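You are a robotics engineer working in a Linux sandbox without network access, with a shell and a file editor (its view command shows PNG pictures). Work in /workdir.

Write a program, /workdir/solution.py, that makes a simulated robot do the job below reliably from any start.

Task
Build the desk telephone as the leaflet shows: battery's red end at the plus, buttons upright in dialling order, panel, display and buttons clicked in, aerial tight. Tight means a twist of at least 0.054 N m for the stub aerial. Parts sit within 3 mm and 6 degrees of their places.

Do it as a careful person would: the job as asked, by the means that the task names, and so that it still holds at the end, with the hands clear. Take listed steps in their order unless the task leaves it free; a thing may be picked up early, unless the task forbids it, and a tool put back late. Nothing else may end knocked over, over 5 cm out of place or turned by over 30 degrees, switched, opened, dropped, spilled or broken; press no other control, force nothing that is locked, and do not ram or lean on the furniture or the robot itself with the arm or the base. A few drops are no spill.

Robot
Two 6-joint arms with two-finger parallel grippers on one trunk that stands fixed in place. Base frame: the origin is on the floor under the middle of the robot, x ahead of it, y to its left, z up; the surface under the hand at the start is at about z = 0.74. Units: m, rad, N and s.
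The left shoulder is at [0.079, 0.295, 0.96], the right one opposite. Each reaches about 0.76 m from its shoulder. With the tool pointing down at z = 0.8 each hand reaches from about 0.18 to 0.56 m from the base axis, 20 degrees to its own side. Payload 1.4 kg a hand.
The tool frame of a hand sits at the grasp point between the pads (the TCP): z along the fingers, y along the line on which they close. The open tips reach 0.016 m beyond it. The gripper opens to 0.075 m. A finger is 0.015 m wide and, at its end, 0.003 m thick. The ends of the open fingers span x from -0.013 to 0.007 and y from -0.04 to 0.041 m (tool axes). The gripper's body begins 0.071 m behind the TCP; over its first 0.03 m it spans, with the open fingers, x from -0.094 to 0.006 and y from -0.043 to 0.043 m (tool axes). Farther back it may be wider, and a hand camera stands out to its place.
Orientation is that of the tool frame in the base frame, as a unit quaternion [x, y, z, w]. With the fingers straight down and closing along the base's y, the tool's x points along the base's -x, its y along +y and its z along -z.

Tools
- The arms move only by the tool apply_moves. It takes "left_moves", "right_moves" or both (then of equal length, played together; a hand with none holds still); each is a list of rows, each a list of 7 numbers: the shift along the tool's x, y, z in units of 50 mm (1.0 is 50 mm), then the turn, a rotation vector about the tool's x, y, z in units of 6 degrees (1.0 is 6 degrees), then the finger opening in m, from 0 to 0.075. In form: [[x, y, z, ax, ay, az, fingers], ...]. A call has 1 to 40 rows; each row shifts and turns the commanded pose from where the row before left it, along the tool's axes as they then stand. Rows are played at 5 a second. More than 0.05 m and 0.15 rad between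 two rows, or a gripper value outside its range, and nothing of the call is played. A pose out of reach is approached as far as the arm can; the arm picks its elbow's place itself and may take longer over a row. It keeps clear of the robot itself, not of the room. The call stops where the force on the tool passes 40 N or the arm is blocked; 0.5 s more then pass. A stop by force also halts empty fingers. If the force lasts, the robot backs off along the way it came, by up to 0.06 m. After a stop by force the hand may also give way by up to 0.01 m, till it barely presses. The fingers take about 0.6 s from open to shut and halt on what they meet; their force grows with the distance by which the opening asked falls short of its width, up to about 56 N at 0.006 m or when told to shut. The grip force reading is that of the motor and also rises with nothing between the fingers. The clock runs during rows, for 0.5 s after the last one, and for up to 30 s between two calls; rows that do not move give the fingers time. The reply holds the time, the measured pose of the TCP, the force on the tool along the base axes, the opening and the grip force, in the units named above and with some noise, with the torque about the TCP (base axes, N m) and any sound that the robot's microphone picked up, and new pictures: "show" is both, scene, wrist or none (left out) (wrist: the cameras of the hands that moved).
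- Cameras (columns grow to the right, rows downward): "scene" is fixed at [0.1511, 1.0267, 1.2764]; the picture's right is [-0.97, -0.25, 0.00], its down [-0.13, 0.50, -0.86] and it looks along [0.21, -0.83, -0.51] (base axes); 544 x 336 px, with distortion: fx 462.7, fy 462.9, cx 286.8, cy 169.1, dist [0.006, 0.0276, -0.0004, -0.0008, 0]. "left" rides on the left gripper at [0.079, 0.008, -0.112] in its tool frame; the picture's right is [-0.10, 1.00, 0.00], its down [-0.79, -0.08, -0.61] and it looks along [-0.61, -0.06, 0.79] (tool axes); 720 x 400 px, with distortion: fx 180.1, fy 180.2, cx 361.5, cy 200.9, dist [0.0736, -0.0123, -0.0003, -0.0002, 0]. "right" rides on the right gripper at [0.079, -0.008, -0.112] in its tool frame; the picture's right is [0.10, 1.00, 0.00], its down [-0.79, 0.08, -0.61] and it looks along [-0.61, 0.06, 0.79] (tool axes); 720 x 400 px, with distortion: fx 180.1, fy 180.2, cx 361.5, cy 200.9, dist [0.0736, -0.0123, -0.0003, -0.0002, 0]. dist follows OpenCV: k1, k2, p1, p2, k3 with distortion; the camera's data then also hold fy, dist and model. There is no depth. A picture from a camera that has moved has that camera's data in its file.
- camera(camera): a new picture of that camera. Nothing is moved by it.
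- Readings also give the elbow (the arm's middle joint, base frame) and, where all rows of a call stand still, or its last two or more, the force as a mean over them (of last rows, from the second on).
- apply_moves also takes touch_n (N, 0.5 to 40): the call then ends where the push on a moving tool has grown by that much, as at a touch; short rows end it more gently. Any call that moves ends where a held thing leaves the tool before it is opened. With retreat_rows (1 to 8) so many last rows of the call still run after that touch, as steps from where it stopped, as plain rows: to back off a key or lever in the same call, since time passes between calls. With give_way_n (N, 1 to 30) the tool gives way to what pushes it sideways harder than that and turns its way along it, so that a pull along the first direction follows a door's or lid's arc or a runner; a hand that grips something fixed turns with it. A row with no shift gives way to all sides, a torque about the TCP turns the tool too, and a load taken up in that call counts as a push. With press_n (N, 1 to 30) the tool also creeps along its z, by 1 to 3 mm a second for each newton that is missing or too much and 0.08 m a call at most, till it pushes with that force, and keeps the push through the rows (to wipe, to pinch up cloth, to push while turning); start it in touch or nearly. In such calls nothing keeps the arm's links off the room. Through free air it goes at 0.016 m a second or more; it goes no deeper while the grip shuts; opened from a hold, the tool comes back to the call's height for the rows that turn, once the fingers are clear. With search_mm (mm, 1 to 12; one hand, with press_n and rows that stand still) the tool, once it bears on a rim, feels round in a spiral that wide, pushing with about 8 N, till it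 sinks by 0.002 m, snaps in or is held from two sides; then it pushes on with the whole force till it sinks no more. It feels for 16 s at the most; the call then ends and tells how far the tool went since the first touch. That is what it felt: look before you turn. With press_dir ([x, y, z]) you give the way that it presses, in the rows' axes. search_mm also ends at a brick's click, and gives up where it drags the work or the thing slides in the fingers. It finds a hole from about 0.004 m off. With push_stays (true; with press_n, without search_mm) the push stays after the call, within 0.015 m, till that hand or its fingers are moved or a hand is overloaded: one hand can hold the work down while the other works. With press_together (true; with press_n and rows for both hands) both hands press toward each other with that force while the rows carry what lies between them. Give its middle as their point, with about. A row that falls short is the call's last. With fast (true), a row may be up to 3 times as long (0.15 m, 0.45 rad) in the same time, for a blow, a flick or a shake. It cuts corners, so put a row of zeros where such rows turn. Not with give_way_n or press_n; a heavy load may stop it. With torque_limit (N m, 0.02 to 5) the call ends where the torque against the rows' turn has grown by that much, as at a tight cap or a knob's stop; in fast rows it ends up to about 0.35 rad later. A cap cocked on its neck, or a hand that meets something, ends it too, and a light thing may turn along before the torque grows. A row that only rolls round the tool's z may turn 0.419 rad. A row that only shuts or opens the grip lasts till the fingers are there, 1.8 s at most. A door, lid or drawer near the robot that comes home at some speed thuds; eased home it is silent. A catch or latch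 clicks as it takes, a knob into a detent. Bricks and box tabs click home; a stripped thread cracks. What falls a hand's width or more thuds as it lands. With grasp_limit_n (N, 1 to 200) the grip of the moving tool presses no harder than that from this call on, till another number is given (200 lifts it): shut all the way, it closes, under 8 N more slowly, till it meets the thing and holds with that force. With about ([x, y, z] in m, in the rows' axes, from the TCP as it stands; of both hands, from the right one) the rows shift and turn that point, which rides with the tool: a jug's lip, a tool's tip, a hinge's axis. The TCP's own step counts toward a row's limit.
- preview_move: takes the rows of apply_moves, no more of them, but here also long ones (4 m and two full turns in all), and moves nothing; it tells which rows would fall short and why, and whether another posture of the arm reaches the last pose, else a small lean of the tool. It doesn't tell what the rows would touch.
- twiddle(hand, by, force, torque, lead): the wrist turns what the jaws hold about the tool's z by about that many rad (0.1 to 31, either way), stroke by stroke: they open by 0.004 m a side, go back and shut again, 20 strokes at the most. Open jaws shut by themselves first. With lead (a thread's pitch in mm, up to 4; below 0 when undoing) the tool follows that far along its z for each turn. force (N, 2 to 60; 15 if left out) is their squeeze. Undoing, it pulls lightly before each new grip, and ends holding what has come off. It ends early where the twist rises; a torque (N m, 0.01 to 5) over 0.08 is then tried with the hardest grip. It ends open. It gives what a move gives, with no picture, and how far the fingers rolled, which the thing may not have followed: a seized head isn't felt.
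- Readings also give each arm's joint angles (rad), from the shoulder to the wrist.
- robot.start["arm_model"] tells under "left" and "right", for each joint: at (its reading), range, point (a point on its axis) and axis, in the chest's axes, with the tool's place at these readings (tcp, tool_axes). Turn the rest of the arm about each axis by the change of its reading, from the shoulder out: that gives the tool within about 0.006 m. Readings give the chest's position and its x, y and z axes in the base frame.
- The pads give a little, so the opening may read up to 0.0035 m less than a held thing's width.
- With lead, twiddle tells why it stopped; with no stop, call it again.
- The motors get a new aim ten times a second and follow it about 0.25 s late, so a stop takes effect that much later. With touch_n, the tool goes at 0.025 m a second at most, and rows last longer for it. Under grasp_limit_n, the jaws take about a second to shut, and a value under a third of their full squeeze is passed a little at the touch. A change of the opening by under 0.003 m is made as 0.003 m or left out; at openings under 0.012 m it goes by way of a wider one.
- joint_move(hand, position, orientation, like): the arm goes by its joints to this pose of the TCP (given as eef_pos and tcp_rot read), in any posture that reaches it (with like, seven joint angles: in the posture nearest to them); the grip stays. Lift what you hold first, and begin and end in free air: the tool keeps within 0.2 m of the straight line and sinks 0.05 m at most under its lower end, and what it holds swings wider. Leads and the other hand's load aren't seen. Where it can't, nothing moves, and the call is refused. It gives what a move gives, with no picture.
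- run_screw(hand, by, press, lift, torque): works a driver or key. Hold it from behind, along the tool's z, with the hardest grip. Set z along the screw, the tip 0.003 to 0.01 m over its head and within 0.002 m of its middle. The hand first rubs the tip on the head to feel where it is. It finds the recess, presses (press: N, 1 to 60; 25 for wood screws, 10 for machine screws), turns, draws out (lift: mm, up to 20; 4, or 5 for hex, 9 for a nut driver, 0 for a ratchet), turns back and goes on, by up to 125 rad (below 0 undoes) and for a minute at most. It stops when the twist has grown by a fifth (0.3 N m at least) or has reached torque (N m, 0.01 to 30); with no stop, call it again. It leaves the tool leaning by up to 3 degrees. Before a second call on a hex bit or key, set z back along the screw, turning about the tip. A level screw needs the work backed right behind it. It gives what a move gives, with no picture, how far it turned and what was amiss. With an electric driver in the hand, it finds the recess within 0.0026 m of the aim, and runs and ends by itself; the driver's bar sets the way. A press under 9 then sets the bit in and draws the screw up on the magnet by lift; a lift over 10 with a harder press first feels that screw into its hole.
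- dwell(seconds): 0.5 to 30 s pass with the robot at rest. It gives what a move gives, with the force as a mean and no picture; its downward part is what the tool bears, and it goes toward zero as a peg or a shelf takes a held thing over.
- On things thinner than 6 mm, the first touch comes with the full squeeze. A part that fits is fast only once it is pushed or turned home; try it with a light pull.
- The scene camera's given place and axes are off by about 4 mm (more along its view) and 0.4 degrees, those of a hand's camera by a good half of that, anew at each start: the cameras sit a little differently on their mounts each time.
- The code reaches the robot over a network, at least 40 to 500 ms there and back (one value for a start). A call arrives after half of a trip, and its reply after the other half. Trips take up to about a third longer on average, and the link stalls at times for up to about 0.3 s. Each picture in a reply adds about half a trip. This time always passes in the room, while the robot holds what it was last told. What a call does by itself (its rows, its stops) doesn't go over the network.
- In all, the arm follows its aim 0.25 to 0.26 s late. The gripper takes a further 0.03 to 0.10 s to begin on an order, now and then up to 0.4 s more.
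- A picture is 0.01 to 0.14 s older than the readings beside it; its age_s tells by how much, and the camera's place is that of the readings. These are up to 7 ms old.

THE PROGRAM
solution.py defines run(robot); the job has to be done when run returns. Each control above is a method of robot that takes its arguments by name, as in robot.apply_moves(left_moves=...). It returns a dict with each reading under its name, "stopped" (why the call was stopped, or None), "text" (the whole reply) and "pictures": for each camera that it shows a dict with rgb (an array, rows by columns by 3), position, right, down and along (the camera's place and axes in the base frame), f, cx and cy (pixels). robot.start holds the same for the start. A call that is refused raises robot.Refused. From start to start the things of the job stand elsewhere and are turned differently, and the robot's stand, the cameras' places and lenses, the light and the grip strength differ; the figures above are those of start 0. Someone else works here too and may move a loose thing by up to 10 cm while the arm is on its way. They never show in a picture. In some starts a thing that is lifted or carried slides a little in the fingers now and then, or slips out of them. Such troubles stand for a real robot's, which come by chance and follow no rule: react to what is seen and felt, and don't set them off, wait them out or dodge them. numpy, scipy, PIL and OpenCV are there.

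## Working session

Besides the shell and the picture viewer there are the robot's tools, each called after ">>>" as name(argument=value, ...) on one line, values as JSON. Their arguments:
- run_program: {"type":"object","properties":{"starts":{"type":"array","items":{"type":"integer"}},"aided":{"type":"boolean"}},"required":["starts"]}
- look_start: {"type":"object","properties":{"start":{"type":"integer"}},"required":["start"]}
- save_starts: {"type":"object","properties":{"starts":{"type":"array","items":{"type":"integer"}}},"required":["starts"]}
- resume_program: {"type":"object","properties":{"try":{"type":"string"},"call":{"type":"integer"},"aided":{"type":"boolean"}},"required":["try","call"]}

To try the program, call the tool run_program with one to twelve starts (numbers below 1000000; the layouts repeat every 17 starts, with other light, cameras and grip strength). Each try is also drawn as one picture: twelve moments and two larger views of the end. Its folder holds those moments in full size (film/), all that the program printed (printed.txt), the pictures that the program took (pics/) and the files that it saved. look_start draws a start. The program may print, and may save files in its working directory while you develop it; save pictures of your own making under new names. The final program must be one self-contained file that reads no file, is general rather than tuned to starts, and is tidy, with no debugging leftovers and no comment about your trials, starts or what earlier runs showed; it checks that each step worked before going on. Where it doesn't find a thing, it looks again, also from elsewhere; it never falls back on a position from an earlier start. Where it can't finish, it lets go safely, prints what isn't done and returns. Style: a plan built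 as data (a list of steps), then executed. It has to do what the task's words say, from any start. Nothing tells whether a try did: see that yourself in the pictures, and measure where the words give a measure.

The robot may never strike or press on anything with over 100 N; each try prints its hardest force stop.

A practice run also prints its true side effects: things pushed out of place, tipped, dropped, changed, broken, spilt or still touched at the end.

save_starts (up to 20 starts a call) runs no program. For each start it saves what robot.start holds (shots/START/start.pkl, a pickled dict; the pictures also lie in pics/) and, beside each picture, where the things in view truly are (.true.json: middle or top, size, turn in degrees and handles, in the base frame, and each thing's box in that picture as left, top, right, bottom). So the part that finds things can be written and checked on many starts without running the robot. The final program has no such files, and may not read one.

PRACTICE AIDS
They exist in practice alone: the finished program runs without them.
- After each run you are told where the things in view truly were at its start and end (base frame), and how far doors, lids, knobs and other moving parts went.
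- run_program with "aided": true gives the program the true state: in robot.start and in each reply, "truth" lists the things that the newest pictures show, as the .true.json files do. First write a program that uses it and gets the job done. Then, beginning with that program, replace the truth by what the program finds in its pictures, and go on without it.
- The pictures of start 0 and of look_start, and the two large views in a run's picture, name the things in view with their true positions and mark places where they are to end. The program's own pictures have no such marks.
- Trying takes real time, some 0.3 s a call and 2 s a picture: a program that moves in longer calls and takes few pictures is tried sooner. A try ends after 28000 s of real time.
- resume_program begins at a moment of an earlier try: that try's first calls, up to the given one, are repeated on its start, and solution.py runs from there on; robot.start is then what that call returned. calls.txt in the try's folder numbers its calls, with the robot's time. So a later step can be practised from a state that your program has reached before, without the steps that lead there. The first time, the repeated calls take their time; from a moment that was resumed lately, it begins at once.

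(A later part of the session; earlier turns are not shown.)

```bash
cd /workdir; cat src/n_skills.py src/o_plan.py
```

```text
# ---------------------------------------------------------------- taking, setting down and fitting

TIGHT = 0.085  # the twist (N m) that the aerial is given, safely over the 0.054 asked for
THREAD = 6 * np.pi  # about how far (rad) it turns till then
RUN_UP = 4


def overlap_of(part, T, tool):
    """How far the fingers reach down past the top of a part at T."""
    return apply(T, part.shape.hull)[:, 2].max() - apply(tool, hand_points(0)[0])[:, 2].min()


def headroom(part, T, tool):
    """How far the tool has to rise for the fingers to be well above a part at T."""
    return max(HOVER, overlap_of(part, T, tool) + 0.02)


def roomy(world, arm, tool, opening):
    """An opening of the fingers, widened as far as they have room at that pose of the tool."""
    relief = world.relief(arm)
    free = np.array([relief.over("fine", tool[None], hand_points(round(opening / MM) + more)[0])[0]
                     for more in range(0, 21, 4)])
    steps = np.argmin(np.r_[free > min(free[0] - 0.0002, 0.002), False])
    return min(OPEN, opening + 0.004 * max(steps - 2, 0))


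def reach_for(world, arm, part, grip, opening):
    """Brings the open fingers round a lying part, with the tool at `grip` in the part's frame.

    They keep well inside the board's edges, which overhang its rails.
    """
    clear_way(world, arm)
    arm.opening = opening if part.kind is BOARD else roomy(world, arm, part.T @ grip, opening)
    world.travel(arm, shift(z=headroom(part, part.T, part.T @ grip)) @ part.T @ grip)
    before = part.T
    support = world.refit(part, [world.look(arm)], as_before=True)
    note(' take', part.name, arm.side, 'lean %.0f' % angle_between(arm.T[:3, 2], -UP), 'sup %.2f' % support, mmdeg(gap(part.T, before)))  #D
    part.misses = 1
    if support < 0.45:
        part.T = before
        raise Trouble(f"the {part.name} is not where it was")
    goal = shift(z=0.0015 * (part.fumbles % 2)) @ part.T @ grip
    part.fumbles += 1
    above = shift(z=overlap_of(part, part.T, goal) + 0.002) @ goal
    arm.step(above)
    arm.settle(above, 2.0, 1.2)
    arm.step(goal)
    arm.settle(goal, 1.3, 1.5)


def take(world, part, hop):
    """Grips a lying part, learns how it sits in the fingers and lifts it a little."""
    arm, width, grip = hop.arm, part.kind.widths[hop.grip], part.kind.tools[hop.grip]
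    part.T = hop.start
    world.sounds.clear()
    reach_for(world, arm, part, grip, width + (0.03 if part.kind is AERIAL and part.T[2, 2] > 0.9 else 0.012))
    e = mmdeg(gap(arm.T, part.T @ grip))  #D
    arm.set_fingers(0, 4)
    if not -0.004 < arm.width - width < 0.0015:
        raise Trouble(f"the fingers missed the {part.name}")
    view = world.look(arm)
    off = gap(inverse(arm.T) @ part.T @ grip, np.eye(4)) * [1, 0, 1, 0, 1, 0]
    arm.held, arm.grip, arm.hold = part, hop.grip, nudge(np.eye(4), off) @ inverse(grip)
    level = np.r_[np.cross(arm.T[2, :3], [0, 1, 0]), 0, 0, 0] * 1.5 * MM
    H = arm.hold  #D
    upright = np.r_[arm.T[2, :3], 0, 0, 0] * np.sqrt(arm.calibration.truth(arm.read)[1][2, 2])
    arm.hold, arm.clearness = arm.fit_held(view, arm.hold,
                                           spread(0.3, 0.4) + np.outer(level, level) + np.outer(upright, upright))
    note('   grip', e, 'w %.1f' % (arm.width / MM), 'sup %.2f' % arm.clearness, mmdeg(gap(arm.hold, H)), 'sz %.2f' % (arm.calibration.truth(arm.read)[1][2, 2] ** .5 / MM))  #D
    if arm.clearness < 0.36 and part.fumbles < 3:
        let_go(world, arm, 0.012)
        raise Trouble(f"the {part.name} sits badly in the fingers")
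    part.fumbles, part.fallen = 0, False
    arm.lift(0.025)


def let_go(world, arm, spare):
    part = arm.held
    opening = max(arm.width, part.kind.widths[arm.grip]) + spare + 0.018 * (part.kind is AERIAL)
    opening = roomy(world, arm, arm.T, opening)
    arm.ease()
    arm.held = None
    arm.set_fingers(opening)
    arm.lift(headroom(part, arm.T @ arm.hold, arm.T))


def set_down(world, arm, tool):
    """Sets the held part down on the mat, with the tool about at that pose, and sees how it has come to lie."""
    part = arm.held

    def resting(T):
        lowest = min(apply(T @ arm.hold, part.shape.hull)[:, 2].min(), apply(T, hand_points(0)[0])[:, 2].min())
        return shift(z=MAT_TOP - lowest) @ T

    world.travel(arm, shift(z=0.02) @ resting(tool))
    arm.watch_held(world.look(arm))
    arm.step(shift(z=0.004) @ resting(tool))
    if arm.push < 10:
        arm.step(shift(z=-0.0005) @ resting(arm.T))
    note('   put', 'z %.1f' % ((arm.T[2, 3] - resting(arm.T)[2, 3]) / MM), arm.push, 'tilt %.0f' % angle_between((arm.T @ arm.hold)[:3, 2], UP))  #D
    part.T, part.perched, part.raised, part.misses = laid_flat(part.shape, arm.T @ arm.hold), False, 0.0, 1
    part.trust(4)
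    let_go(world, arm, 0.012)
    if part.T[2, 2] > 0.5:
        best = part.evidence.max(1, keepdims=True)
        part.evidence, part.margins = np.maximum(part.evidence, best - CERTAIN / 2), (0, 0)
    view, before = world.look(arm), part.T
    support = world.refit(part, [view])
    part.misses = int(support < 0.5)
    note('   lies %.2f' % support, mmdeg(gap(part.T, before)))  #D


def turn_in_place(world, part):
    """Pinches a long part askew where no hand can take it squarely, and turns it to point at that hand's shoulder."""
    arms, kind, middle = list(world.arms.values()), part.kind, part.middle

    def about(degrees):
        return shift(*middle) @ spin("z", degrees) @ shift(*-middle)

    skews = np.repeat([-45, -35, -25, -15, 15, 25, 35, 45], len(kind.twins))
    poses = np.array([about(skew) for skew in skews]) @ part.T @ np.tile(kind.twins, (8, 1, 1))
    costs = np.array([effort(world, arm, world.relief(arm, but=[part]), kind, poses, 0.04) for arm in arms])
    costs += abs(skews[:, None]) / 100
    a, k, grip = np.unravel_index(costs.argmin(), costs.shape)
    arm, outward, tool = arms[a], middle - arms[a].chain.points[0], poses[k] @ kind.tools[grip]
    turn = wrap(np.degrees(np.arctan2(outward[1], outward[0])) - yaw_of(tool), 180) + 0.2 * skews[k]
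    if not np.isfinite(costs.min()) or abs(skews[k] + turn) < 25:
        raise Trouble(f"no hand can get at the {part.name}")
    reach_for(world, arm, part, inverse(part.T) @ tool, kind.widths[grip] + 0.04)
    arm.set_fingers(0, 5)
    note('   turn', skews[k], turn, arm.width, kind.widths[grip])  #D
    part.lose(middle)
    part.fumbles, start = 0, arm.T
    for share in (0.3, 0.6, 0.9, 1):
        arm.step(shift(z=0.004 * (share < 1)) @ about(share * turn) @ start, rest=1)
    arm.set_fingers(arm.width + 0.02)
    arm.lift(0.05)


def insert(world, arm, place):
    """Brings the held part to its place in the phone's frame."""
    part, phone = arm.held, world.phone
    home = min(part.depth - 0.0022, 0.003)

    def above(height):
        return shift(z=height) @ phone.T @ place @ inverse(arm.hold)

    def is_in(off, slack=0.0):
        return (off[2] < min(home + slack, part.depth - 0.0015)
                and np.hypot(*off[:2]) < np.clip(part.depth - off[2] - 0.001, 0.002, 0.0045))

    def sight(pushed=False):
        if not arm.watch_held(world.look(arm), range(-8 * pushed, 13)):
            raise Trouble(f"the {part.name} is no longer seen in the fingers")
        if phone.misses:
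            raise Trouble("the base is not where it was")
        note('    sight off', mmdeg(gap(arm.T @ arm.hold, phone.T @ place)), 'push', arm.push)  #D

    world.travel(arm, above(part.depth + 0.016))
    sight()
    for attempt in range(5):
        arm.step(above(part.depth + 0.005), 0.008 * (attempt > 0))
        sight(attempt > 0)
        n = world.robot.n  #D
        arm.settle(above(part.depth + 0.003), 0.6, 0.8, arm.hold[:3, 3])
        note('    settled in', world.robot.n - n, mmdeg(gap(arm.T @ arm.hold, above(part.depth + 0.003) @ arm.hold)))  #D
        arm.step(shift(z=arm.error(above(part.depth - 0.0055), arm.hold[:3, 3])[2]) @ arm.T)
        note('    kin', mmdeg(gap(arm.T @ arm.hold, above(0) @ arm.hold)), extra(arm.reply))  #D
        arm.feel(phone.T @ place, is_in)
        if world.sounds.clicked:
            return
        view, hold = world.look(arm, False), arm.hold
        arm.watch_held(view, () if attempt % 2 else range(-8, 1))
        off = gap(view.T @ inverse(arm.mount) @ arm.hold, phone.T @ place)
        note('    sight off', mmdeg(off), 'push', arm.push)  #D
        if world.sounds.clicked or is_in(off, 0.0005 + 0.0007 * attempt):
            return
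        arm.hold = hold
        arm.lift(max(0.012, part.depth + 0.006 - off[2]))
    raise Trouble(f"the {part.name} does not go in")


def leave(world, part, arm):
    """Lets go of a part in its seat and makes sure, if need be from several sides, that it has stayed there."""
    phone = world.phone
    part.T, part.perched = phone.T @ part.seat, True
    part.trust(3)
    let_go(world, arm, 0.007)
    views = [world.look(arm)]
    while True:
        part.T = phone.T @ part.seat
        support = world.refit(part, views, 4)
        off = np.sqrt(3 * np.mean(apply(part.T - phone.T @ part.seat, part.shape.points) ** 2))
        note('   done', part.name, '%.2f' % support, mmdeg(gap(part.T, phone.T @ part.seat)), '%.1f' % (off / MM), world.sounds)  #D
        if world.sounds.clicked or support > BORNE_OUT and off < 0.0027:
            return
        view = look_at(world, part.middle[None], before=views) if len(views) < 3 else None
        if not view:
            part.misses = int(support < 0.5)
            raise Trouble(f"the {part.name} has not stayed in its seat")
        views.append(view)


def click_in(world, part):
    """Presses on a part in its seat with the shut fingertips till it clicks."""
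    arms, poses = list(world.arms.values()), world.phone.T @ part.seat @ part.spot @ SPOT.twins
    reliefs = [world.relief(arm, but=[part]) for arm in arms]
    costs = np.array([effort(world, arm, relief, SPOT, poses, 0.0, True) for arm, relief in zip(arms, reliefs)])
    if not np.isfinite(costs.min()):
        raise Trouble(f"no hand can press on the {part.name}")
    a, twin, grip = np.unravel_index(costs.argmin(), costs.shape)
    arm, touch = arms[a], inverse(world.phone.T) @ poses[twin] @ SPOT.tools[grip]
    clear_way(world, arm)
    arm.opening = 0.0
    world.travel(arm, shift(z=HOVER) @ world.phone.T @ touch)
    for force in (part.push + 4, part.push + 11):
        world.look(arm)
        arm.step(shift(z=0.012) @ world.phone.T @ touch)
        arm.settle(shift(z=0.007) @ world.phone.T @ touch, 1.5, 3)
        arm.step(shift(z=-0.006) @ arm.T)
        arm.press(force)
        arm.lift(HOVER)
        if world.sounds.clicked:
            return
    part.forget_sign()
    raise Trouble(f"the {part.name} does not click in")


def widest_stroke(world, aerial):
    """The arm that has most room to turn the aerial, and its tool's poses in the phone's frame, in clockwise order."""
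    arms, seats = list(world.arms.values()), (world.phone.T @ aerial.seat)[None]
    costs = np.array([stroke_efforts(world, arm, world.relief(arm), seats)[:, 0] for arm in arms])
    if not np.isfinite(costs.min()):
        raise Trouble("no hand can turn the aerial")
    a, span, twin = np.unravel_index(costs.argmin(), costs.shape)
    note('  strokes', arms[a].side, SPANS[span], costs.min())  #D
    first = aerial.seat @ AERIAL.twins[::-1][twin]
    return arms[a], [first @ spin("z", -degrees) @ AERIAL.tools[0] for degrees in np.arange(0, SPANS[span] + 1, 2.5)]


def stroke(world, arm, tools, lag):
    """Grips the aerial afresh and turns it slowly through the tool's poses, but no farther than till it is tight.

    The open fingers first run up through a few of the poses, so that the joints' friction is steady when the twist is
    felt. `lag`, by which the aim has to lead there, is kept up to date. Returns how far (rad) the aerial has turned,
    and whether the twist stopped it.
    """
    phone = world.phone

    def aims(poses):
        return [nudge(arm.calibration.reading(phone.T @ tool), lag) for tool in poses]

    for _ in range(4):
        turn = wrap(yaw_of(arm.T) - yaw_of(phone.T @ tools[0]))
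        arm.command(aims([tools[0] @ spin("z", -share * turn) for share in (0.75, 0.5, 0.25)] + tools[:RUN_UP + 1]))
        world.look(arm)
        error = arm.error(phone.T @ tools[RUN_UP], (0, 0, TIP))
        note('   run up', (error / MM).round(1))  #D
        if np.linalg.norm(error * [1, 1, 0.5]) < 0.002:
            break
        lag[:3] += 0.8 * error
    arm.set_fingers(0, 4)
    if abs(arm.width - AERIAL.widths[0]) > 0.004:
        raise Trouble("the fingers missed the aerial")
    start, stopped = arm.T, False
    t0 = arm.reply[arm.side + '_wrist_torque'][2]  #D
    try:
        arm.command(aims(tools[RUN_UP + 1:]), torque_limit=TIGHT)
    except Halted:
        stopped = "torque" in str(arm.reply["stopped"])
    turned = wrap(yaw_of(start) - yaw_of(arm.T)) * DEG
    note('   stroke', '%.2f' % turned, '%.1f' % (world.parts['aerial'].screwed + turned), arm.width, t0, arm.reply[arm.side + '_wrist_torque'][2], arm.reply[arm.side + '_force'], str(arm.reply['stopped'])[:18], world.sounds)  #D
    arm.set_fingers(AERIAL.widths[0] + 0.018)
    return turned, stopped


def screw_on(world):
    """Turns the aerial down on its stud, stroke by stroke, till several fresh grips in a row can turn it no farther."""
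    aerial, phone = world.parts["aerial"], world.phone
    account(world)
    arm, tools = widest_stroke(world, aerial)
    rise, middle = shift(z=headroom(aerial, aerial.seat, tools[0])), tools[len(tools) // 2]
    clear_way(world, arm)
    arm.opening = AERIAL.widths[0] + 0.03
    world.travel(arm, rise @ phone.T @ middle)
    world.look(arm)
    arm.step(rise @ phone.T @ middle)
    arm.step(phone.T @ middle)
    lag, balks = gap(arm.aim, arm.read), 0
    for _ in range(15 + 600 // (len(tools) - RUN_UP)):
        turned, stopped = stroke(world, arm, tools, lag)
        aerial.screwed += turned
        balks = balks + 1 if stopped and turned < 0.2 else 0
        if balks >= (3 if aerial.screwed > THREAD - 1 else 6):
            return arm.lift(rise[2, 3])
    raise Trouble("the aerial does not come tight")


def put_aside(world, arm):
    """Sets the held part down at the nearest free place, or else where it was taken from."""
    part = arm.held
    arm.lift(0.025)
    tool, part.T = part.T @ inverse(arm.hold), arm.T @ arm.hold
    places = free_places(world, world.relief(None), part)
    if len(places):
        costs, grips = toppling(part.kind, effort(world, arm, world.relief(arm), part.kind, places, 0.012))
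        costs = costs[:, arm.grip] + np.linalg.norm(places[:, :2, 3] - part.T[:2, 3], axis=1)
        if np.isfinite(costs.min()):
            tool = places[costs.argmin()] @ part.kind.tools[grips[costs.argmin(), arm.grip]]
    set_down(world, arm, tool)


def recover(world):
    """Frees the hands after trouble: what they still hold is set down, and what they have lost counts as astray."""
    for arm in world.arms.values():
        if arm.held and world.sounds.clicked:
            let_go(world, arm, 0.007)
        elif arm.holding:
            put_aside(world, arm)
        elif arm.held:
            part, arm.held = arm.held, None
            part.fallen = True
            part.lose(apply(arm.T @ arm.hold, part.shape.middle))
        if arm.T[2, 3] < MAT_TOP + 0.1:
            arm.ease()
            arm.set_fingers(max(arm.opening, arm.width + 0.008))
            arm.lift(0.04)


# ---------------------------------------------------------------- the job

def place_base(world):
    """Sets the base where the hands get at all its seats."""
    account(world)
    base, goal = world.phone, bench_place(world)
    for _ in range(4 * (goal is not None)):
        hop = first_hop(world, base, goal, False)
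        take(world, base, hop)
        set_down(world, hop.arm, hop.end @ base.kind.tools[hop.grip if hop.release is None else hop.release])
        account(world)
        if hop.release is None:
            return


def seat_part(world, name):
    """Brings a part into its seat, by way of as many fresh grips as that takes."""
    for _ in range(8):
        account(world)
        if world.parts[name].kind is BUTTON:
            study(world, name)
        part = world.parts[name]
        try:
            hop = first_hop(world, part, world.phone.T @ part.seat)
        except Stuck:
            turn_in_place(world, part)
            continue
        note('hop', name, '%.2f' % hop.cost, hop.release, np.round(part.margins))  #D
        place = inverse(world.phone.T) @ hop.end
        take(world, part, hop)
        if hop.release is None:
            insert(world, hop.arm, place)
            if part.push:
                hop.arm.press(part.push)
            return leave(world, part, hop.arm)
        set_down(world, hop.arm, hop.end @ part.kind.tools[hop.release])
    raise Trouble(f"the {name} does not come to lie as it is needed")


def fit(world, name):
    """Seats a part and, if it is of the sort that clicks in, sees that it does. Once it has, it is left alone."""
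    if not world.sounds.clicked:
        seat_part(world, name)
    part = world.parts[name]
    if part.push and not world.sounds.clicked:
        click_in(world, part)
    world.join(part)


def withdraw(world):
    recover(world)
    for arm in world.arms.values():
        world.travel(arm, RESTS[arm.side])


Step = collections.namedtuple("Step", "title action arguments", defaults=[()])
PLAN = [Step("find the parts", survey), Step("set the base in place", place_base),
        *(Step(f"fit the {name}", fit, (name,)) for name in ("speaker", "battery", "board", "panel", "display")),
        *(Step(f"fit button {key}", fit, ("button " + key,)) for key in ["call", *"123456789*0#"]),
        Step("stand the aerial on its stud", fit, ("aerial",)), Step("screw the aerial tight", screw_on),
        Step("lay the handset in its cradle", fit, ("handset",)), Step("take the hands clear", withdraw)]


def carry_out(world, step):
    """Tries a step a few times, freeing the hands in between. Returns whether it is done."""
    for attempt in range(9):
        world.daring = attempt // 3
        try:
            if attempt:
                recover(world)
            step.action(world, *step.arguments)
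            return True
        except (Trouble, world.robot.Refused) as trouble:
            print(f"Trouble on the way to {step.title}: {trouble}.")
            note('TROUBLE', step.title, trouble)  #D
    return False


def run(robot):
    world = World(robot)
    for done, step in enumerate(PLAN):
        if not carry_out(world, step):
            carry_out(world, PLAN[-1])
            print("Not done:", "; ".join(step.title for step in PLAN[done:]))
            return
    print("The telephone is built.")
```

```bash
cd /workdir; cat src/a_geo.py src/b_shape.py src/c_chain.py src/d_view.py src/e_hand.py
```

```text
import collections
import copy
import functools
import itertools
import re

import cv2
import numpy as np
from scipy import fft
from scipy.linalg import block_diag
from scipy.ndimage import minimum
from scipy.optimize import linear_sum_assignment
from scipy.spatial import ConvexHull
from scipy.spatial.transform import Rotation

MM = 0.001
DEG = np.pi / 180
UP = np.array([0.0, 0.0, 1.0])


# ---------------------------------------------------------------- poses (4 x 4 matrices)

def unit(v):
    return v / (np.linalg.norm(v, axis=-1, keepdims=True) + 1e-12)


def rotation(vector):
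    return cv2.Rodrigues(np.asarray(vector, float))[0]


def rotvec(matrix):
    return Rotation.from_matrix(matrix[:3, :3]).as_rotvec()


def pose(position=(0, 0, 0), turn=None):
    T = np.eye(4)
    T[:3, 3] = position
    if turn is not None:
        T[:3, :3] = turn
    return T


def shift(x=0.0, y=0.0, z=0.0):
    return pose((x, y, z))


def spin(axis, degrees):
    return pose(turn=rotation(np.eye(3)["xyz".index(axis)] * degrees * DEG))


def flat_pose(x, y, z, yaw):
    return shift(x, y, z) @ spin("z", yaw)


def inverse(T):
    return pose(-T[:3, :3].T @ T[:3, 3], T[:3, :3].T)


def apply(T, points):
    return np.asarray(points, float) @ T[:3, :3].T + T[:3, 3]


def nudge(T, d):
    """T shifted by d[:3] and turned by d[3:] about its own origin, both in the outer axes."""
    return pose(T[:3, 3] + d[:3], rotation(d[3:]) @ T[:3, :3])


def gap(A, B):
    """The nudge that takes B to A."""
    return np.r_[A[:3, 3] - B[:3, 3], rotvec(A[:3, :3] @ B[:3, :3].T)]


def apart(A, B, mm, degrees):
    """Whether two poses differ by more than so much."""
    change = gap(A, B)
    return np.linalg.norm(change[:3]) > mm * MM or np.linalg.norm(change[3:]) > degrees * DEG


def yaw_of(T):
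    return np.degrees(np.arctan2(T[1, 0], T[0, 0]))


def wrap(degrees, period=360.0):
    return (degrees + period / 2) % period - period / 2


def angle_between(a, b):
    return np.degrees(np.arccos(np.clip(np.dot(unit(a), unit(b)), -1, 1)))


# ---------------------------------------------------------------- shapes (built in mm, kept in m)

SHARP, HOLLOW, ROUND, LINE = 0, 1, 2, 3


class Shape:
    """A thing as the edges that a camera sees on it and the convex solids that hide what is behind."""

    def __init__(self, spacing=3.0):
        self.spacing = spacing
        self.rows = []
        self.solids = []
        self.corners = []

    def edge(self, a, b, normal_a, normal_b, kind=SHARP, weight=1.0):
        a, b = np.array(a, float), np.array(b, float)
        length = np.linalg.norm(b - a)
        count = max(1, int(round(length / self.spacing)))
        margin = min(1.0, 0.25 * length) / length
        for f in margin + (1 - 2 * margin) * (np.arange(count) + 0.5) / count:
            self.rows.append(np.r_[(a + f * (b - a)) * MM, unit(b - a), unit(np.array(normal_a, float)),
                                   unit(np.array(normal_b, float)), kind, weight])

    def solid(self, points, edges=True, smooth=0.0, foot=1.0, weight=1.0):
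        """A convex solid. Creases under `smooth` degrees show only in outline; `foot` weighs the lowest edges."""
        points = np.array(points, float)
        hull = ConvexHull(points)
        planes = np.unique(np.round(hull.equations, 5), axis=0)
        self.solids.append(planes * [1, 1, 1, MM])
        self.corners.append(points[hull.vertices] * MM)
        if not edges:
            return
        lowest = points[:, 2].min() + 1e-6
        for i, (face, neighbours) in enumerate(zip(hull.simplices, hull.neighbors)):
            for k, j in enumerate(neighbours):
                crease = angle_between(hull.equations[i, :3], hull.equations[j, :3])
                a, b = points[np.delete(face, k)]
                share = weight * (foot if max(a[2], b[2]) < lowest else 1.0)
                if j > i and crease > 0.5 and share > 0:
                    self.edge(a, b, hull.equations[i, :3], hull.equations[j, :3],
                              ROUND if crease < smooth else SHARP, share)

    def box(self, x0, x1, y0, y1, z0, z1, **style):
        self.solid(list(itertools.product((x0, x1), (y0, y1), (z0, z1))), **style)

    def lathe(self, x, y, profile, sides=16, **style):
        self.solid([(*p, z) for r, z in profile for p in circle(x, y, r, sides)], smooth=400 / sides, **style)

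    def rounded(self, x0, x1, y0, y1, z0, z1, r, **style):
        turns = np.radians([0, 30, 60, 90])
        ball = [(np.cos(a) * np.cos(b), np.sin(a) * np.cos(b), np.sin(b)) for a in turns for b in turns]
        points = [(x + sx * r * u, y + sy * r * v, z + sz * r * w) for u, v, w in ball
                  for x, sx in ((x0 + r, -1), (x1 - r, 1)) for y, sy in ((y0 + r, -1), (y1 - r, 1))
                  for z, sz in ((z0 + r, -1), (z1 - r, 1))]
        self.solid(np.unique(np.round(points, 6), axis=0), smooth=60, **style)

    def loop(self, outline, z, before, after, kind=SHARP, weight=1.0):
        """Edges round an outline; the two faces' normals are given as (outward, upward)."""
        for a, b in zip(outline, np.roll(outline, -1, axis=0)):
            out = unit(np.array([b[1] - a[1], a[0] - b[0], 0.0]))
            self.edge((*a, z), (*b, z), before[0] * out + before[1] * UP, after[0] * out + after[1] * UP,
                      kind, weight)

    def mark(self, outline, z, weight=1.0):
        self.loop(outline, z, (0, 1), (0, 1), weight=weight)

    def pocket(self, x, y, width, length, top, chamfer, weight=1.0):
        self.loop(rectangle(x, y, width + 2 * chamfer, length + 2 * chamfer), top, (0, 1), (-1, 1), weight=weight)
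        self.loop(rectangle(x, y, width, length), top - chamfer, (-1, 1), (-1, 1), weight=weight)

    def ring(self, x, y, width, length, wall, z0, z1):
        """Four walls round a hollow of that width and length; they hide things but bring no edges."""
        for side in (-1, 1):
            self.box(x + side * width / 2, x + side * (width / 2 + wall), y - length / 2 - wall,
                     y + length / 2 + wall, z0, z1, edges=False)
            self.box(x - width / 2, x + width / 2, y + side * length / 2, y + side * (length / 2 + wall), z0, z1,
                     edges=False)

    def joined(self, other, T):
        """This shape with another one fixed to it at T."""
        both, turn = Shape(self.spacing), T[:3, :3].T
        rows = np.array(other.rows)
        both.rows = self.rows + list(np.c_[apply(T, rows[:, :3]), rows[:, 3:12] @ block_diag(turn, turn, turn),
                                           rows[:, 12], rows[:, 13] * other.spacing / self.spacing])
        both.solids = self.solids + [planes @ inverse(T) for planes in other.solids]
        both.corners = self.corners + [apply(T, corners) for corners in other.corners]
        return both.done()

    def done(self):
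        rows = np.array(self.rows).reshape(-1, 14)
        self.points, self.tangents, self.normal_a, self.normal_b = (rows[:, i:i + 3] for i in (0, 3, 6, 9))
        self.kind, self.weight = rows[:, 12], rows[:, 13]
        self.hull = np.vstack(self.corners)
        self.low, self.high = self.hull.min(0), self.hull.max(0)
        self.middle, self.radius = (self.low + self.high) / 2, np.linalg.norm(self.high - self.low) / 2
        return self

    def facing(self, eye):
        """Which edge points face an eye that is given in the shape's own frame."""
        sight = unit(eye - self.points)
        a, b = (sight * self.normal_a).sum(1), (sight * self.normal_b).sum(1)
        return np.select([self.kind == SHARP, self.kind == ROUND],
                         [np.maximum(a, b) > 0.03, a * b < 0], np.minimum(a, b) > 0.03)

    def hides(self, eye, points, grow=-0.15 * MM):
        """Which of the points lie behind the shape for that eye."""
        hidden = np.zeros(len(points), bool)
        near = np.linalg.norm(np.cross(unit(points - eye), self.middle - eye), axis=1) < self.radius + grow
        for planes in self.solids if near.any() else ():
            at_eye = (planes[:, :3] @ eye + planes[:, 3] - grow)[:, None]
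            at_point = planes[:, :3] @ points[near].T + planes[:, 3:] - grow
            crossing = at_eye / (at_eye - at_point + 1e-15)
            enter = np.where(at_eye > 0, np.where(at_point < 0, crossing, 2.0), 0.0).max(0)
            leave = np.where((at_eye <= 0) & (at_point > 0), crossing, 1.0).min(0)
            hidden[near] |= enter < leave
        return hidden

    def distance(self, points):
        """Roughly how far each point (of an array of any layout) lies outside the shape."""
        return np.min([(points @ planes[:, :3].T + planes[:, 3]).max(-1) for planes in self.solids], axis=0)


def rectangle(x, y, width, length):
    return np.array([(-1, -1), (1, -1), (1, 1), (-1, 1)]) * [width / 2, length / 2] + [x, y]


def circle(x, y, radius, sides=16):
    turns = (np.arange(sides) + 0.5) * 2 * np.pi / sides
    return np.c_[x + radius * np.cos(turns), y + radius * np.sin(turns)]


# ---------------------------------------------------------------- the arm's kinematics

JOINTS = [0, 1, 3, 4, 5, 6]


def turns_about(axis, point, angles):
    """The poses that turn by each of the angles about a line."""
    K = np.cross(np.eye(3), axis)
    angles = np.asarray(angles)[..., None, None]
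    T = np.zeros(angles.shape[:-2] + (4, 4))
    T[..., :3, :3] = np.eye(3) + np.sin(angles) * K + (1 - np.cos(angles)) * (K @ K)
    T[..., :3, 3] = point - T[..., :3, :3] @ point
    T[..., 3, 3] = 1
    return T


class Chain:
    """A swivel, three parallel hinges and a wrist of two joints, laid out at the posture `home`."""

    home = np.array([0, 0, 0, 0, np.pi / 2, 0])

    def __init__(self, model, chest):
        self.low, self.high = self.range = np.array(model["range"])[JOINTS].T
        points = apply(chest, np.array(model["point"])[JOINTS])
        axes = unit(np.array(model["axis"])[JOINTS] @ chest[:3, :3].T)
        tool = chest @ pose(model["tcp"], Rotation.from_matrix(np.array(model["tool_axes"]).T).as_matrix())
        for j, change in enumerate(self.home - np.array(model["at"])[JOINTS]):
            T = turns_about(axes[j], points[j], change)
            points[j:], axes[j:], tool = apply(T, points[j:]), axes[j:] @ T[:3, :3].T, T @ tool
        self.points, self.axes, self.tool = points, axes, tool
        self.wrist = points[5] + axes[5] * (axes[5] @ (points[4] - points[5]))

    def narrow(self, offsets):
        """Takes in that the joints truly stand so far (rad) beyond their readings, and so meet their stops earlier."""
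        self.low, self.high = self.range - [np.minimum(offsets, 0), np.maximum(offsets, 0)]

    def links(self, q):
        """How each link has moved from home, for one posture or many."""
        frames = [np.eye(4)]
        for j in range(6):
            frames.append(frames[-1] @ turns_about(self.axes[j], self.points[j], q[..., j] - self.home[j]))
        return frames

    def forward(self, q):
        return self.links(q)[-1] @ self.tool

    def solve(self, T):
        """Joint angles for tool poses, and how far (rad) they are from the nearest limit: below 0 out of reach."""
        def planar(v):
            return v[..., 0] + 1j * v[..., 2]

        moved = T @ inverse(self.tool)
        wrist = moved[..., :3, :3] @ self.wrist + moved[..., :3, 3] - self.points[0]
        azimuth = np.arctan2(wrist[..., 1], wrist[..., 0])
        turn = turns_about(UP, np.zeros(3), -azimuth)[..., :3, :3] @ moved[..., :3, :3]
        pointing = turn @ self.axes[5]
        side = np.cross(self.axes[4], self.axes[5])
        lean = np.angle(planar(self.axes[5]) / planar(pointing))
        shoulder, elbow, hinge = planar(self.points[1:4])
        upper, fore = elbow - shoulder, hinge - elbow
        span = (np.hypot(wrist[..., 0], wrist[..., 1]) + 1j * wrist[..., 2] + planar(self.points[0]) - shoulder
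                - (planar(self.wrist) - hinge) * np.exp(-1j * lean))
        cosine = (abs(span) ** 2 - abs(upper) ** 2 - abs(fore) ** 2) / (2 * abs(upper) * abs(fore))
        bend = np.arccos(np.clip(cosine, -1, 1))
        q3 = np.angle(fore / upper) + bend
        q2 = np.angle((upper + fore * np.exp(-1j * q3)) / span)
        across = np.einsum("...ji,...j->...i", turn, turns_about(self.axes[1], np.zeros(3), lean)[..., :3, :3]
                           @ self.axes[4])
        q = np.stack([azimuth * self.axes[0, 2], q2, q3, wrap(lean - q2 - q3, 2 * np.pi),
                      np.pi / 2 + np.arcsin(np.clip(pointing[..., 1] * side[1], -1, 1)),
                      np.arctan2(across @ side, across @ self.axes[4])], axis=-1)
        room = np.minimum(q - self.low, self.high - q).min(-1)
        return q, np.minimum(room, np.where(cosine < 1, 0.5 * bend - 0.15, -0.15 - (cosine - 1)))


# ---------------------------------------------------------------- pictures and fitting shapes to them

Profiles = collections.namedtuple("Profiles", "points share rate place strength contrast")
PALE, DARK, GREEN, RED, BRIGHT, OTHER = range(6)


def ramp(values, low, high):
    return np.clip((values - low) / (high - low), 0, 1)


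def spread(along, about):
    """A pose's covariance from its deviations in mm and degrees (one figure or three each)."""
    return np.diag(np.r_[np.ones(3) * along * MM, np.ones(3) * about * DEG] ** 2)


def lever(origin, point):
    """Turns a nudge about `origin` into the same motion as a nudge about `point`."""
    A = np.eye(6)
    A[:3, 3:] = -np.cross(np.eye(3), point[:3, 3] - origin[:3, 3])
    return A


class Body:
    """A shape at a believed pose. Without a `doubt` (covariance) a fit leaves it where it is."""

    def __init__(self, shape, T, doubt=None):
        self.shape, self.T, self.doubt = shape, T, doubt

    @property
    def middle(self):
        return apply(self.T, self.shape.middle)


class View:
    """A picture with its lens and its camera's believed pose."""

    def __init__(self, picture):
        self.rgb = picture["rgb"]
        self.focal = np.array([picture["f"], picture.get("fy", picture["f"])])
        self.centre = np.array([picture["cx"], picture["cy"]])
        self.lens = np.array(picture.get("dist", np.zeros(5)), float)
        axes = Rotation.from_matrix(np.array([picture["right"], picture["down"], picture["along"]]).T)
        self.T = pose(picture["position"], axes.as_matrix())
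        self.doubt = self.mat_tone = None
        self.blocked = np.zeros(self.rgb.shape[:2], np.uint8)
        self.blockers = []

    def smooth(self):
        return cv2.GaussianBlur(self.rgb.astype(np.float32), (0, 0), 0.6)

    def blue(self):
        red, green, blue = cv2.split(cv2.GaussianBlur(self.smooth, (0, 0), 1.0))
        return cv2.morphologyEx(np.minimum(blue - red, 3 * (blue - green)) / (blue + red + 20), cv2.MORPH_CLOSE,
                                np.ones((5, 5)))

    def tones(self):
        return np.log(self.smooth + 8)

    def tints(self, tones):
        """How far tones are pale, dark, green, red, pale or green, and anything but the mat's blue (on the last axis)."""
        red, green, blue = np.moveaxis(tones - self.mat_tone, -1, 0)
        greenness, light = green - (red + blue) / 2, (red + green + blue) / 3
        is_green, is_red = ramp(greenness, 0.1, 0.2), ramp(-greenness, 0.2, 0.35)
        other = np.maximum(ramp(red - blue, 0.12, 0.35), is_green)
        plain = other * (1 - is_green) * (1 - is_red)
        pale, dark = plain * ramp(light, -0.1, 0.2), plain * ramp(-light, -0.15, 0.1)
        return np.stack([pale, dark, is_green, is_red, pale + is_green, other], -1)

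    def from_hand(self, mount):
        """The same picture in the tool's frame, with nothing counted as hidden."""
        view = copy.copy(self)
        view.T, view.doubt, view.blocked, view.blockers = mount, None, np.zeros_like(self.blocked), []
        return view

    def project(self, points):
        local = (points - self.T[:3, 3]) @ self.T[:3, :3]
        depth = np.maximum(local[..., 2], 1e-3)
        x, y = local[..., 0] / depth, local[..., 1] / depth
        k1, k2, p1, p2, k3 = self.lens
        r2 = np.minimum(x * x + y * y, 6.0)
        scale = 1 + r2 * (k1 + r2 * (k2 + r2 * k3))
        u = x * scale + 2 * p1 * np.clip(x * y, -6, 6) + p2 * (r2 + 2 * np.minimum(x * x, 6))
        v = y * scale + 2 * p2 * np.clip(x * y, -6, 6) + p1 * (r2 + 2 * np.minimum(y * y, 6))
        return np.stack([u, v], -1) * self.focal + self.centre

    def rays(self, pixels):
        K = np.array([[self.focal[0], 0, self.centre[0]], [0, self.focal[1], self.centre[1]], [0, 0, 1]])
        flat = cv2.undistortPointsIter(np.array(pixels, float).reshape(-1, 1, 2), K, self.lens, None, None,
                                       (cv2.TERM_CRITERIA_COUNT, 20, 0))[:, 0]
        return unit(np.c_[flat, np.ones(len(flat))]) @ self.T[:3, :3].T

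    def shows(self, points):
        """Which points lie in the picture and are not behind the gripper."""
        u, v = np.moveaxis(self.project(points), -1, 0)
        rows, columns = self.blocked.shape
        inside = (u > 4) & (v > 4) & (u < columns - 5) & (v < rows - 5)
        return inside & (self.blocked[(v * inside).astype(int), (u * inside).astype(int)] == 0)

    def hidden(self, points, but=()):
        hidden = np.zeros(len(points), bool)
        for body in self.blockers:
            if not any(body is other for other in but):
                back = inverse(body.T)
                hidden |= body.shape.hides(apply(back, self.T[:3, 3]), apply(back, points), 0.3 * MM)
        return hidden

    def sample(self, points, image=None):
        pixels = self.project(points).astype(np.float32)
        return cv2.remap(self.smooth if image is None else image, pixels, None, cv2.INTER_CUBIC,
                         borderMode=cv2.BORDER_REPLICATE)

    def seen(self, body, but=()):
        """The indices of a body's edge points that should show."""
        shape = body.shape
        eye = apply(inverse(body.T), self.T[:3, 3])
        index = np.flatnonzero(shape.facing(eye))
        index = index[self.shows(apply(body.T, shape.points[index]))]
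        index = index[~shape.hides(eye, shape.points[index])]
        return index[~self.hidden(apply(body.T, shape.points[index]), (body, *but))]

    def profiles(self, body, index, reach, image=None):
        """Looks across a body's edges, `reach` pixels to either side, in half pixels."""
        points = apply(body.T, body.shape.points[index])
        pixels = self.project(points)
        rates = np.stack([self.project(points + 1e-5 * axis) - pixels for axis in np.eye(3)], -1) / 1e-5
        along = np.einsum("nij,nj->ni", rates, body.shape.tangents[index] @ body.T[:3, :3].T)
        density = np.minimum(1.0, np.linalg.norm(along, axis=1) * body.shape.spacing * MM / 2.5)
        along = unit(along)
        across = along[:, ::-1] * [-1, 1]
        offsets = np.arange(-np.ceil(reach) - 2.5, np.ceil(reach) + 2.6, 0.5)
        spots = pixels[:, None] + offsets[:, None] * across[:, None]
        profile = sum(cv2.remap(self.smooth if image is None else image, (spots + k * along[:, None]).astype(np.float32),
                                None, cv2.INTER_CUBIC, borderMode=cv2.BORDER_REPLICATE) for k in (-1, 0, 1)) / 3
        profile = profile.reshape(len(points), len(offsets), -1)
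        step = np.linalg.norm(profile[:, 5:-3] - profile[:, 3:-5], axis=2)
        light = profile.mean(2)
        ridge = 2 * light[:, 4:-4] - light[:, :-8] - light[:, 8:]
        is_line = body.shape.kind[index, None] == LINE
        response = np.where(is_line, ridge, step)
        before, here, after = response[:, :-2], response[:, 1:-1], response[:, 2:]
        contrast = np.where(is_line, light[:, 5:-5] - np.maximum(light[:, 1:-9], light[:, 9:-1]), here)
        contrast = np.maximum(contrast, 0) / (4 + 0.05 * np.abs(light[:, 5:-5]))
        strength = ((here > before) & (here >= after)) * contrast ** 2 / (1 + contrast ** 2)
        place = offsets[5:-5] + np.clip(0.25 * (before - after) / np.minimum(before - 2 * here + after, -1e-6), -.25, .25)
        return Profiles(points, density * body.shape.weight[index], np.einsum("ni,nij->nj", across, rates), place,
                        strength, contrast)

    def edges(self, body, index, width, image=None):
        """For edge points: the points, the pixels to the likeliest edge across them, its strength, their shares
        and the pixels across per metre."""
        found = self.profiles(body, index, 2 * width, image)
        best = np.arange(len(index)), (found.strength * (1 + 0.15 * np.log1p(found.contrast))
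                                       * np.exp(-0.5 * (found.place / width) ** 2)).argmax(1)
        return found.points, found.place[best], found.strength[best], found.share, found.rate


def agreement(views, body, changes, reach):
    """How much of a body's edges lies on the pictures' edges after each of many nudges about its middle, of up to
    `reach` mm, and how much edge there was to see."""
    scores, amount = np.zeros(len(changes)), 1e-6
    for view in views:
        index = view.seen(body)
        if len(index):
            found = view.profiles(body, index, 2 * reach + 2)
            soft = np.pad(found.strength, ((0, 0), (3, 3)))
            soft = np.max([np.roll(soft, k, axis=1) * np.exp(-0.2 * k * k) for k in range(-2, 3)], axis=0)
            rates, amount = np.c_[found.rate, np.cross(found.points - body.middle, found.rate)], amount + found.share.sum()
            for some in np.array_split(np.arange(len(changes)), len(changes) // 500 + 1):
                columns = np.clip(np.rint(2 * rates @ changes[some].T) + soft.shape[1] // 2, 0, soft.shape[1] - 1)
                scores[some] += found.share @ np.take_along_axis(soft, columns.astype(int), 1)
    return scores, amount


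def snap(views, body, reach):
    """The level nudge, up to `reach` mm, that lays most of a body's edges on the pictures' edges.

    Also returns by how much that raises their share, and how much edge there was to see.
    """
    steps = np.arange(-reach, reach + 1) * MM
    turns = steps[abs(steps) < min(reach - 0.5, 600 / reach ** 2) * MM] / body.shape.radius
    changes = grid(steps, steps, [0], [0], [0], turns)
    scores, amount = agreement(views, body, changes, reach)
    distances = np.hypot(np.linalg.norm(changes[:, :2], axis=1), changes[:, 5] * body.shape.radius)
    best = np.argmax(scores / amount - 0.05 * distances / (reach * MM))
    change = lever(pose(body.middle), body.T) @ changes[best]
    return change, (scores[best] - scores[distances < 1.1 * MM].max()) / amount, amount


def adjust(views, bodies, widths, channel=None, believed=None):
    """Moves the doubtful ones among views and bodies till the bodies' edges lie on the pictures' edges.

    Each of them gets `sure`, the covariance that is left. Returns, for each body, the share of its
    edges that the pictures bear out and how much edge there was to see.
    """
    free = [item for item in (*views, *bodies) if item.doubt is not None]
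    slots = {id(item): slice(6 * k, 6 * k + 6) for k, item in enumerate(free)}
    believed = [(believed or {}).get(item, item.T) for item in free]
    prior = block_diag(*[np.linalg.inv(item.doubt) for item in free]) if free else np.zeros((0, 0))
    information, visible = prior, {}
    for round_, width in enumerate(widths):
        rows, offsets, weights, shares, owners = [np.zeros((0, len(prior)))], [[]], [[]], [[]], [[]]
        for view, (k, body) in itertools.product(views, enumerate(bodies)):
            if round_ % 3 == 0:
                visible[id(view), k] = view.seen(body)
            if len(visible[id(view), k]):
                points, offset, strength, share, rate = view.edges(body, visible[id(view), k], width,
                                                                   channel and channel(view))
                row = np.zeros((len(points), len(prior)))
                for item, sign in ((view, -1), (body, 1)):
                    if item.doubt is not None:
                        row[:, slots[id(item)]] = sign * np.c_[rate, np.cross(points - item.T[:3, 3], rate)]
                for gathered, new in zip((rows, offsets, weights, shares, owners),
                                         (row, offset, strength * share, share, np.full(len(points), k))):
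                    gathered.append(new)
        rows, offsets, weights, shares, owners = map(np.concatenate, (rows, offsets, weights, shares, owners))
        pull = prior @ np.concatenate([[]] + [gap(T, item.T) for T, item in zip(believed, free)])
        step = np.zeros(len(prior))
        for tolerance in (1.0, 0.7, 0.5, 0.5):
            trust = weights / (1 + ((offsets - rows @ step) / (tolerance * width)) ** 2) ** 2 / (0.5 * width) ** 2
            information = prior + rows.T @ (rows * trust[:, None])
            step = np.linalg.solve(information, pull + rows.T @ (trust * offsets))
        for item in free:
            item.T = nudge(item.T, step[slots[id(item)]])
    covariance = np.linalg.inv(information)
    for item in free:
        item.sure = covariance[slots[id(item)], slots[id(item)]]
    borne = weights * np.exp(-0.5 * ((offsets - rows @ step) / 0.6) ** 2)
    amounts = np.bincount(owners.astype(int), shares, len(bodies))
    return np.bincount(owners.astype(int), borne, len(bodies)) / (amounts + 1e-6), amounts


def overlap(view, mat, doubt):
    """The nudge of the camera, within its doubt, that lays the mat's outline most tightly round the picture's blue."""
    random = np.random.default_rng(0)
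    v, u = random.integers(view.blocked.shape, size=(9000, 2)).T
    v, u = v[view.blocked[v, u] == 0], u[view.blocked[v, u] == 0]
    vote = 1.15 * ramp(view.blue[v, u] / np.percentile(view.blue[v, u], 97), 0.4, 0.6) - 0.15
    rays, middle, scatter = view.rays(np.c_[u, v]).T.astype(np.float32), np.zeros(6), doubt
    for _ in range(14):
        changes = middle + random.standard_normal((160, 6)) @ np.linalg.cholesky(scatter).T
        turned = Rotation.from_rotvec(changes[:, 3:]).as_matrix().astype(np.float32) @ rays
        eyes = (view.T[:3, 3] + changes[:, :3] - mat.T[:3, 3]).astype(np.float32)[..., None]
        hits = abs(eyes[:, :2] + turned[:, :2] * eyes[:, 2:] / np.maximum(-turned[:, 2:], 1e-3))
        scores = ((hits[:, 0] < mat.shape.high[0]) & (hits[:, 1] < mat.shape.high[1])) @ vote
        best = changes[np.argsort((changes @ np.linalg.inv(doubt) * changes).sum(1) - scores)[:24]]
        scatter = 0.2 * scatter + 0.8 * (best - middle).T @ (best - middle) / len(best)
        middle = best.mean(0)
    return middle


def grid(*axes):
    return np.array(list(itertools.product(*axes)), float)


# ---------------------------------------------------------------- the gripper (tool axes)

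OPEN = 0.075
TIP = 0.015


@functools.lru_cache(maxsize=None)
def gripper(opening_mm):
    shape = Shape(2.0)
    sections = [(15, -6.5, 3.0), (-1, -20, 5.5), (-30, -46, 13), (-58, -92, 22)]
    for side in (-1, 1):
        def at(x, thickness, z):
            return x, side * (opening_mm / 2 + thickness), z

        for pair in zip(sections, sections[1:]):
            shape.solid([at(x, t, z) for z, back, thickness in pair for x in (back, 6.5) for t in (0, thickness)],
                        edges=False)
        front, inward = (1, 0, 0), (0, -side, 0)
        shape.edge(at(6.4, 3.15, 13.5), at(6.4, 5.36, 0), front, front)
        shape.edge(at(6.4, 5.36, -1), at(6.4, 9.72, -19), front, front)
        shape.edge(at(6.4, 0.15, 15), at(6.4, 3.15, 15), front, front, weight=3)
        shape.edge(at(5.4, 0.15, 15), at(-4.1, 0.15, 15), inward, inward)
        shape.edge(at(-8.6, 0.15, 12), at(-31, 0.87, -15), inward, inward)
    reach = max(44, opening_mm / 2 + 23)
    shape.box(-94, 7, -reach, reach, -72, -57, edges=False)
    shape.box(-94, 4, -46, 46, -95, -72, edges=False)
    shape.box(-76, -12, -32, 32, -150, -95, edges=False)
    return shape.done()


@functools.lru_cache(maxsize=None)
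def hand_points(opening_mm):
    """Points on the fingers, and points on the rest of the hand (tool axes)."""
    fingers = [(x, side * (opening_mm / 2 + share * np.interp(-z, [-15, 1, 30, 58], [3.2, 5.5, 13, 22])), z)
               for z in (15, 11, 7, 2, -4, -11, -19, -28, -35, -42, -49) for side in (-1, 1) for share in (0.3, 1)
               for x in np.linspace(np.interp(-z, [-15, 30, 58], [-6.3, -45, -92]), 6.4, 4)]
    reach = max(46, opening_mm / 2 + 23)
    body = np.vstack([grid(np.linspace(-94, 7, 6), np.linspace(-reach, reach, 6), [-57]),
                      grid([-94, 7], np.linspace(-reach, reach, 4), [-75, -95]),
                      grid([65, 85, 105], [-28, -9, 9, 28], [-98]), grid([105], [-28, 0, 28], [-118, -138])])
    return np.array(fingers) * MM, body * MM


def gripper_mask(view, tool, opening):
    """Where the hand's camera sees its own gripper."""
    mask = np.zeros_like(view.blocked)
    for corners in gripper(round(opening / MM)).corners:
        between = (corners[:, None] + corners).reshape(-1, 3) / 2
        cv2.fillConvexPoly(mask, cv2.convexHull(view.project(apply(tool, between)).round().astype(np.int32)), 1)
    mask[:5] = 1
    return cv2.dilate(mask, np.ones((5, 5), np.uint8))
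```

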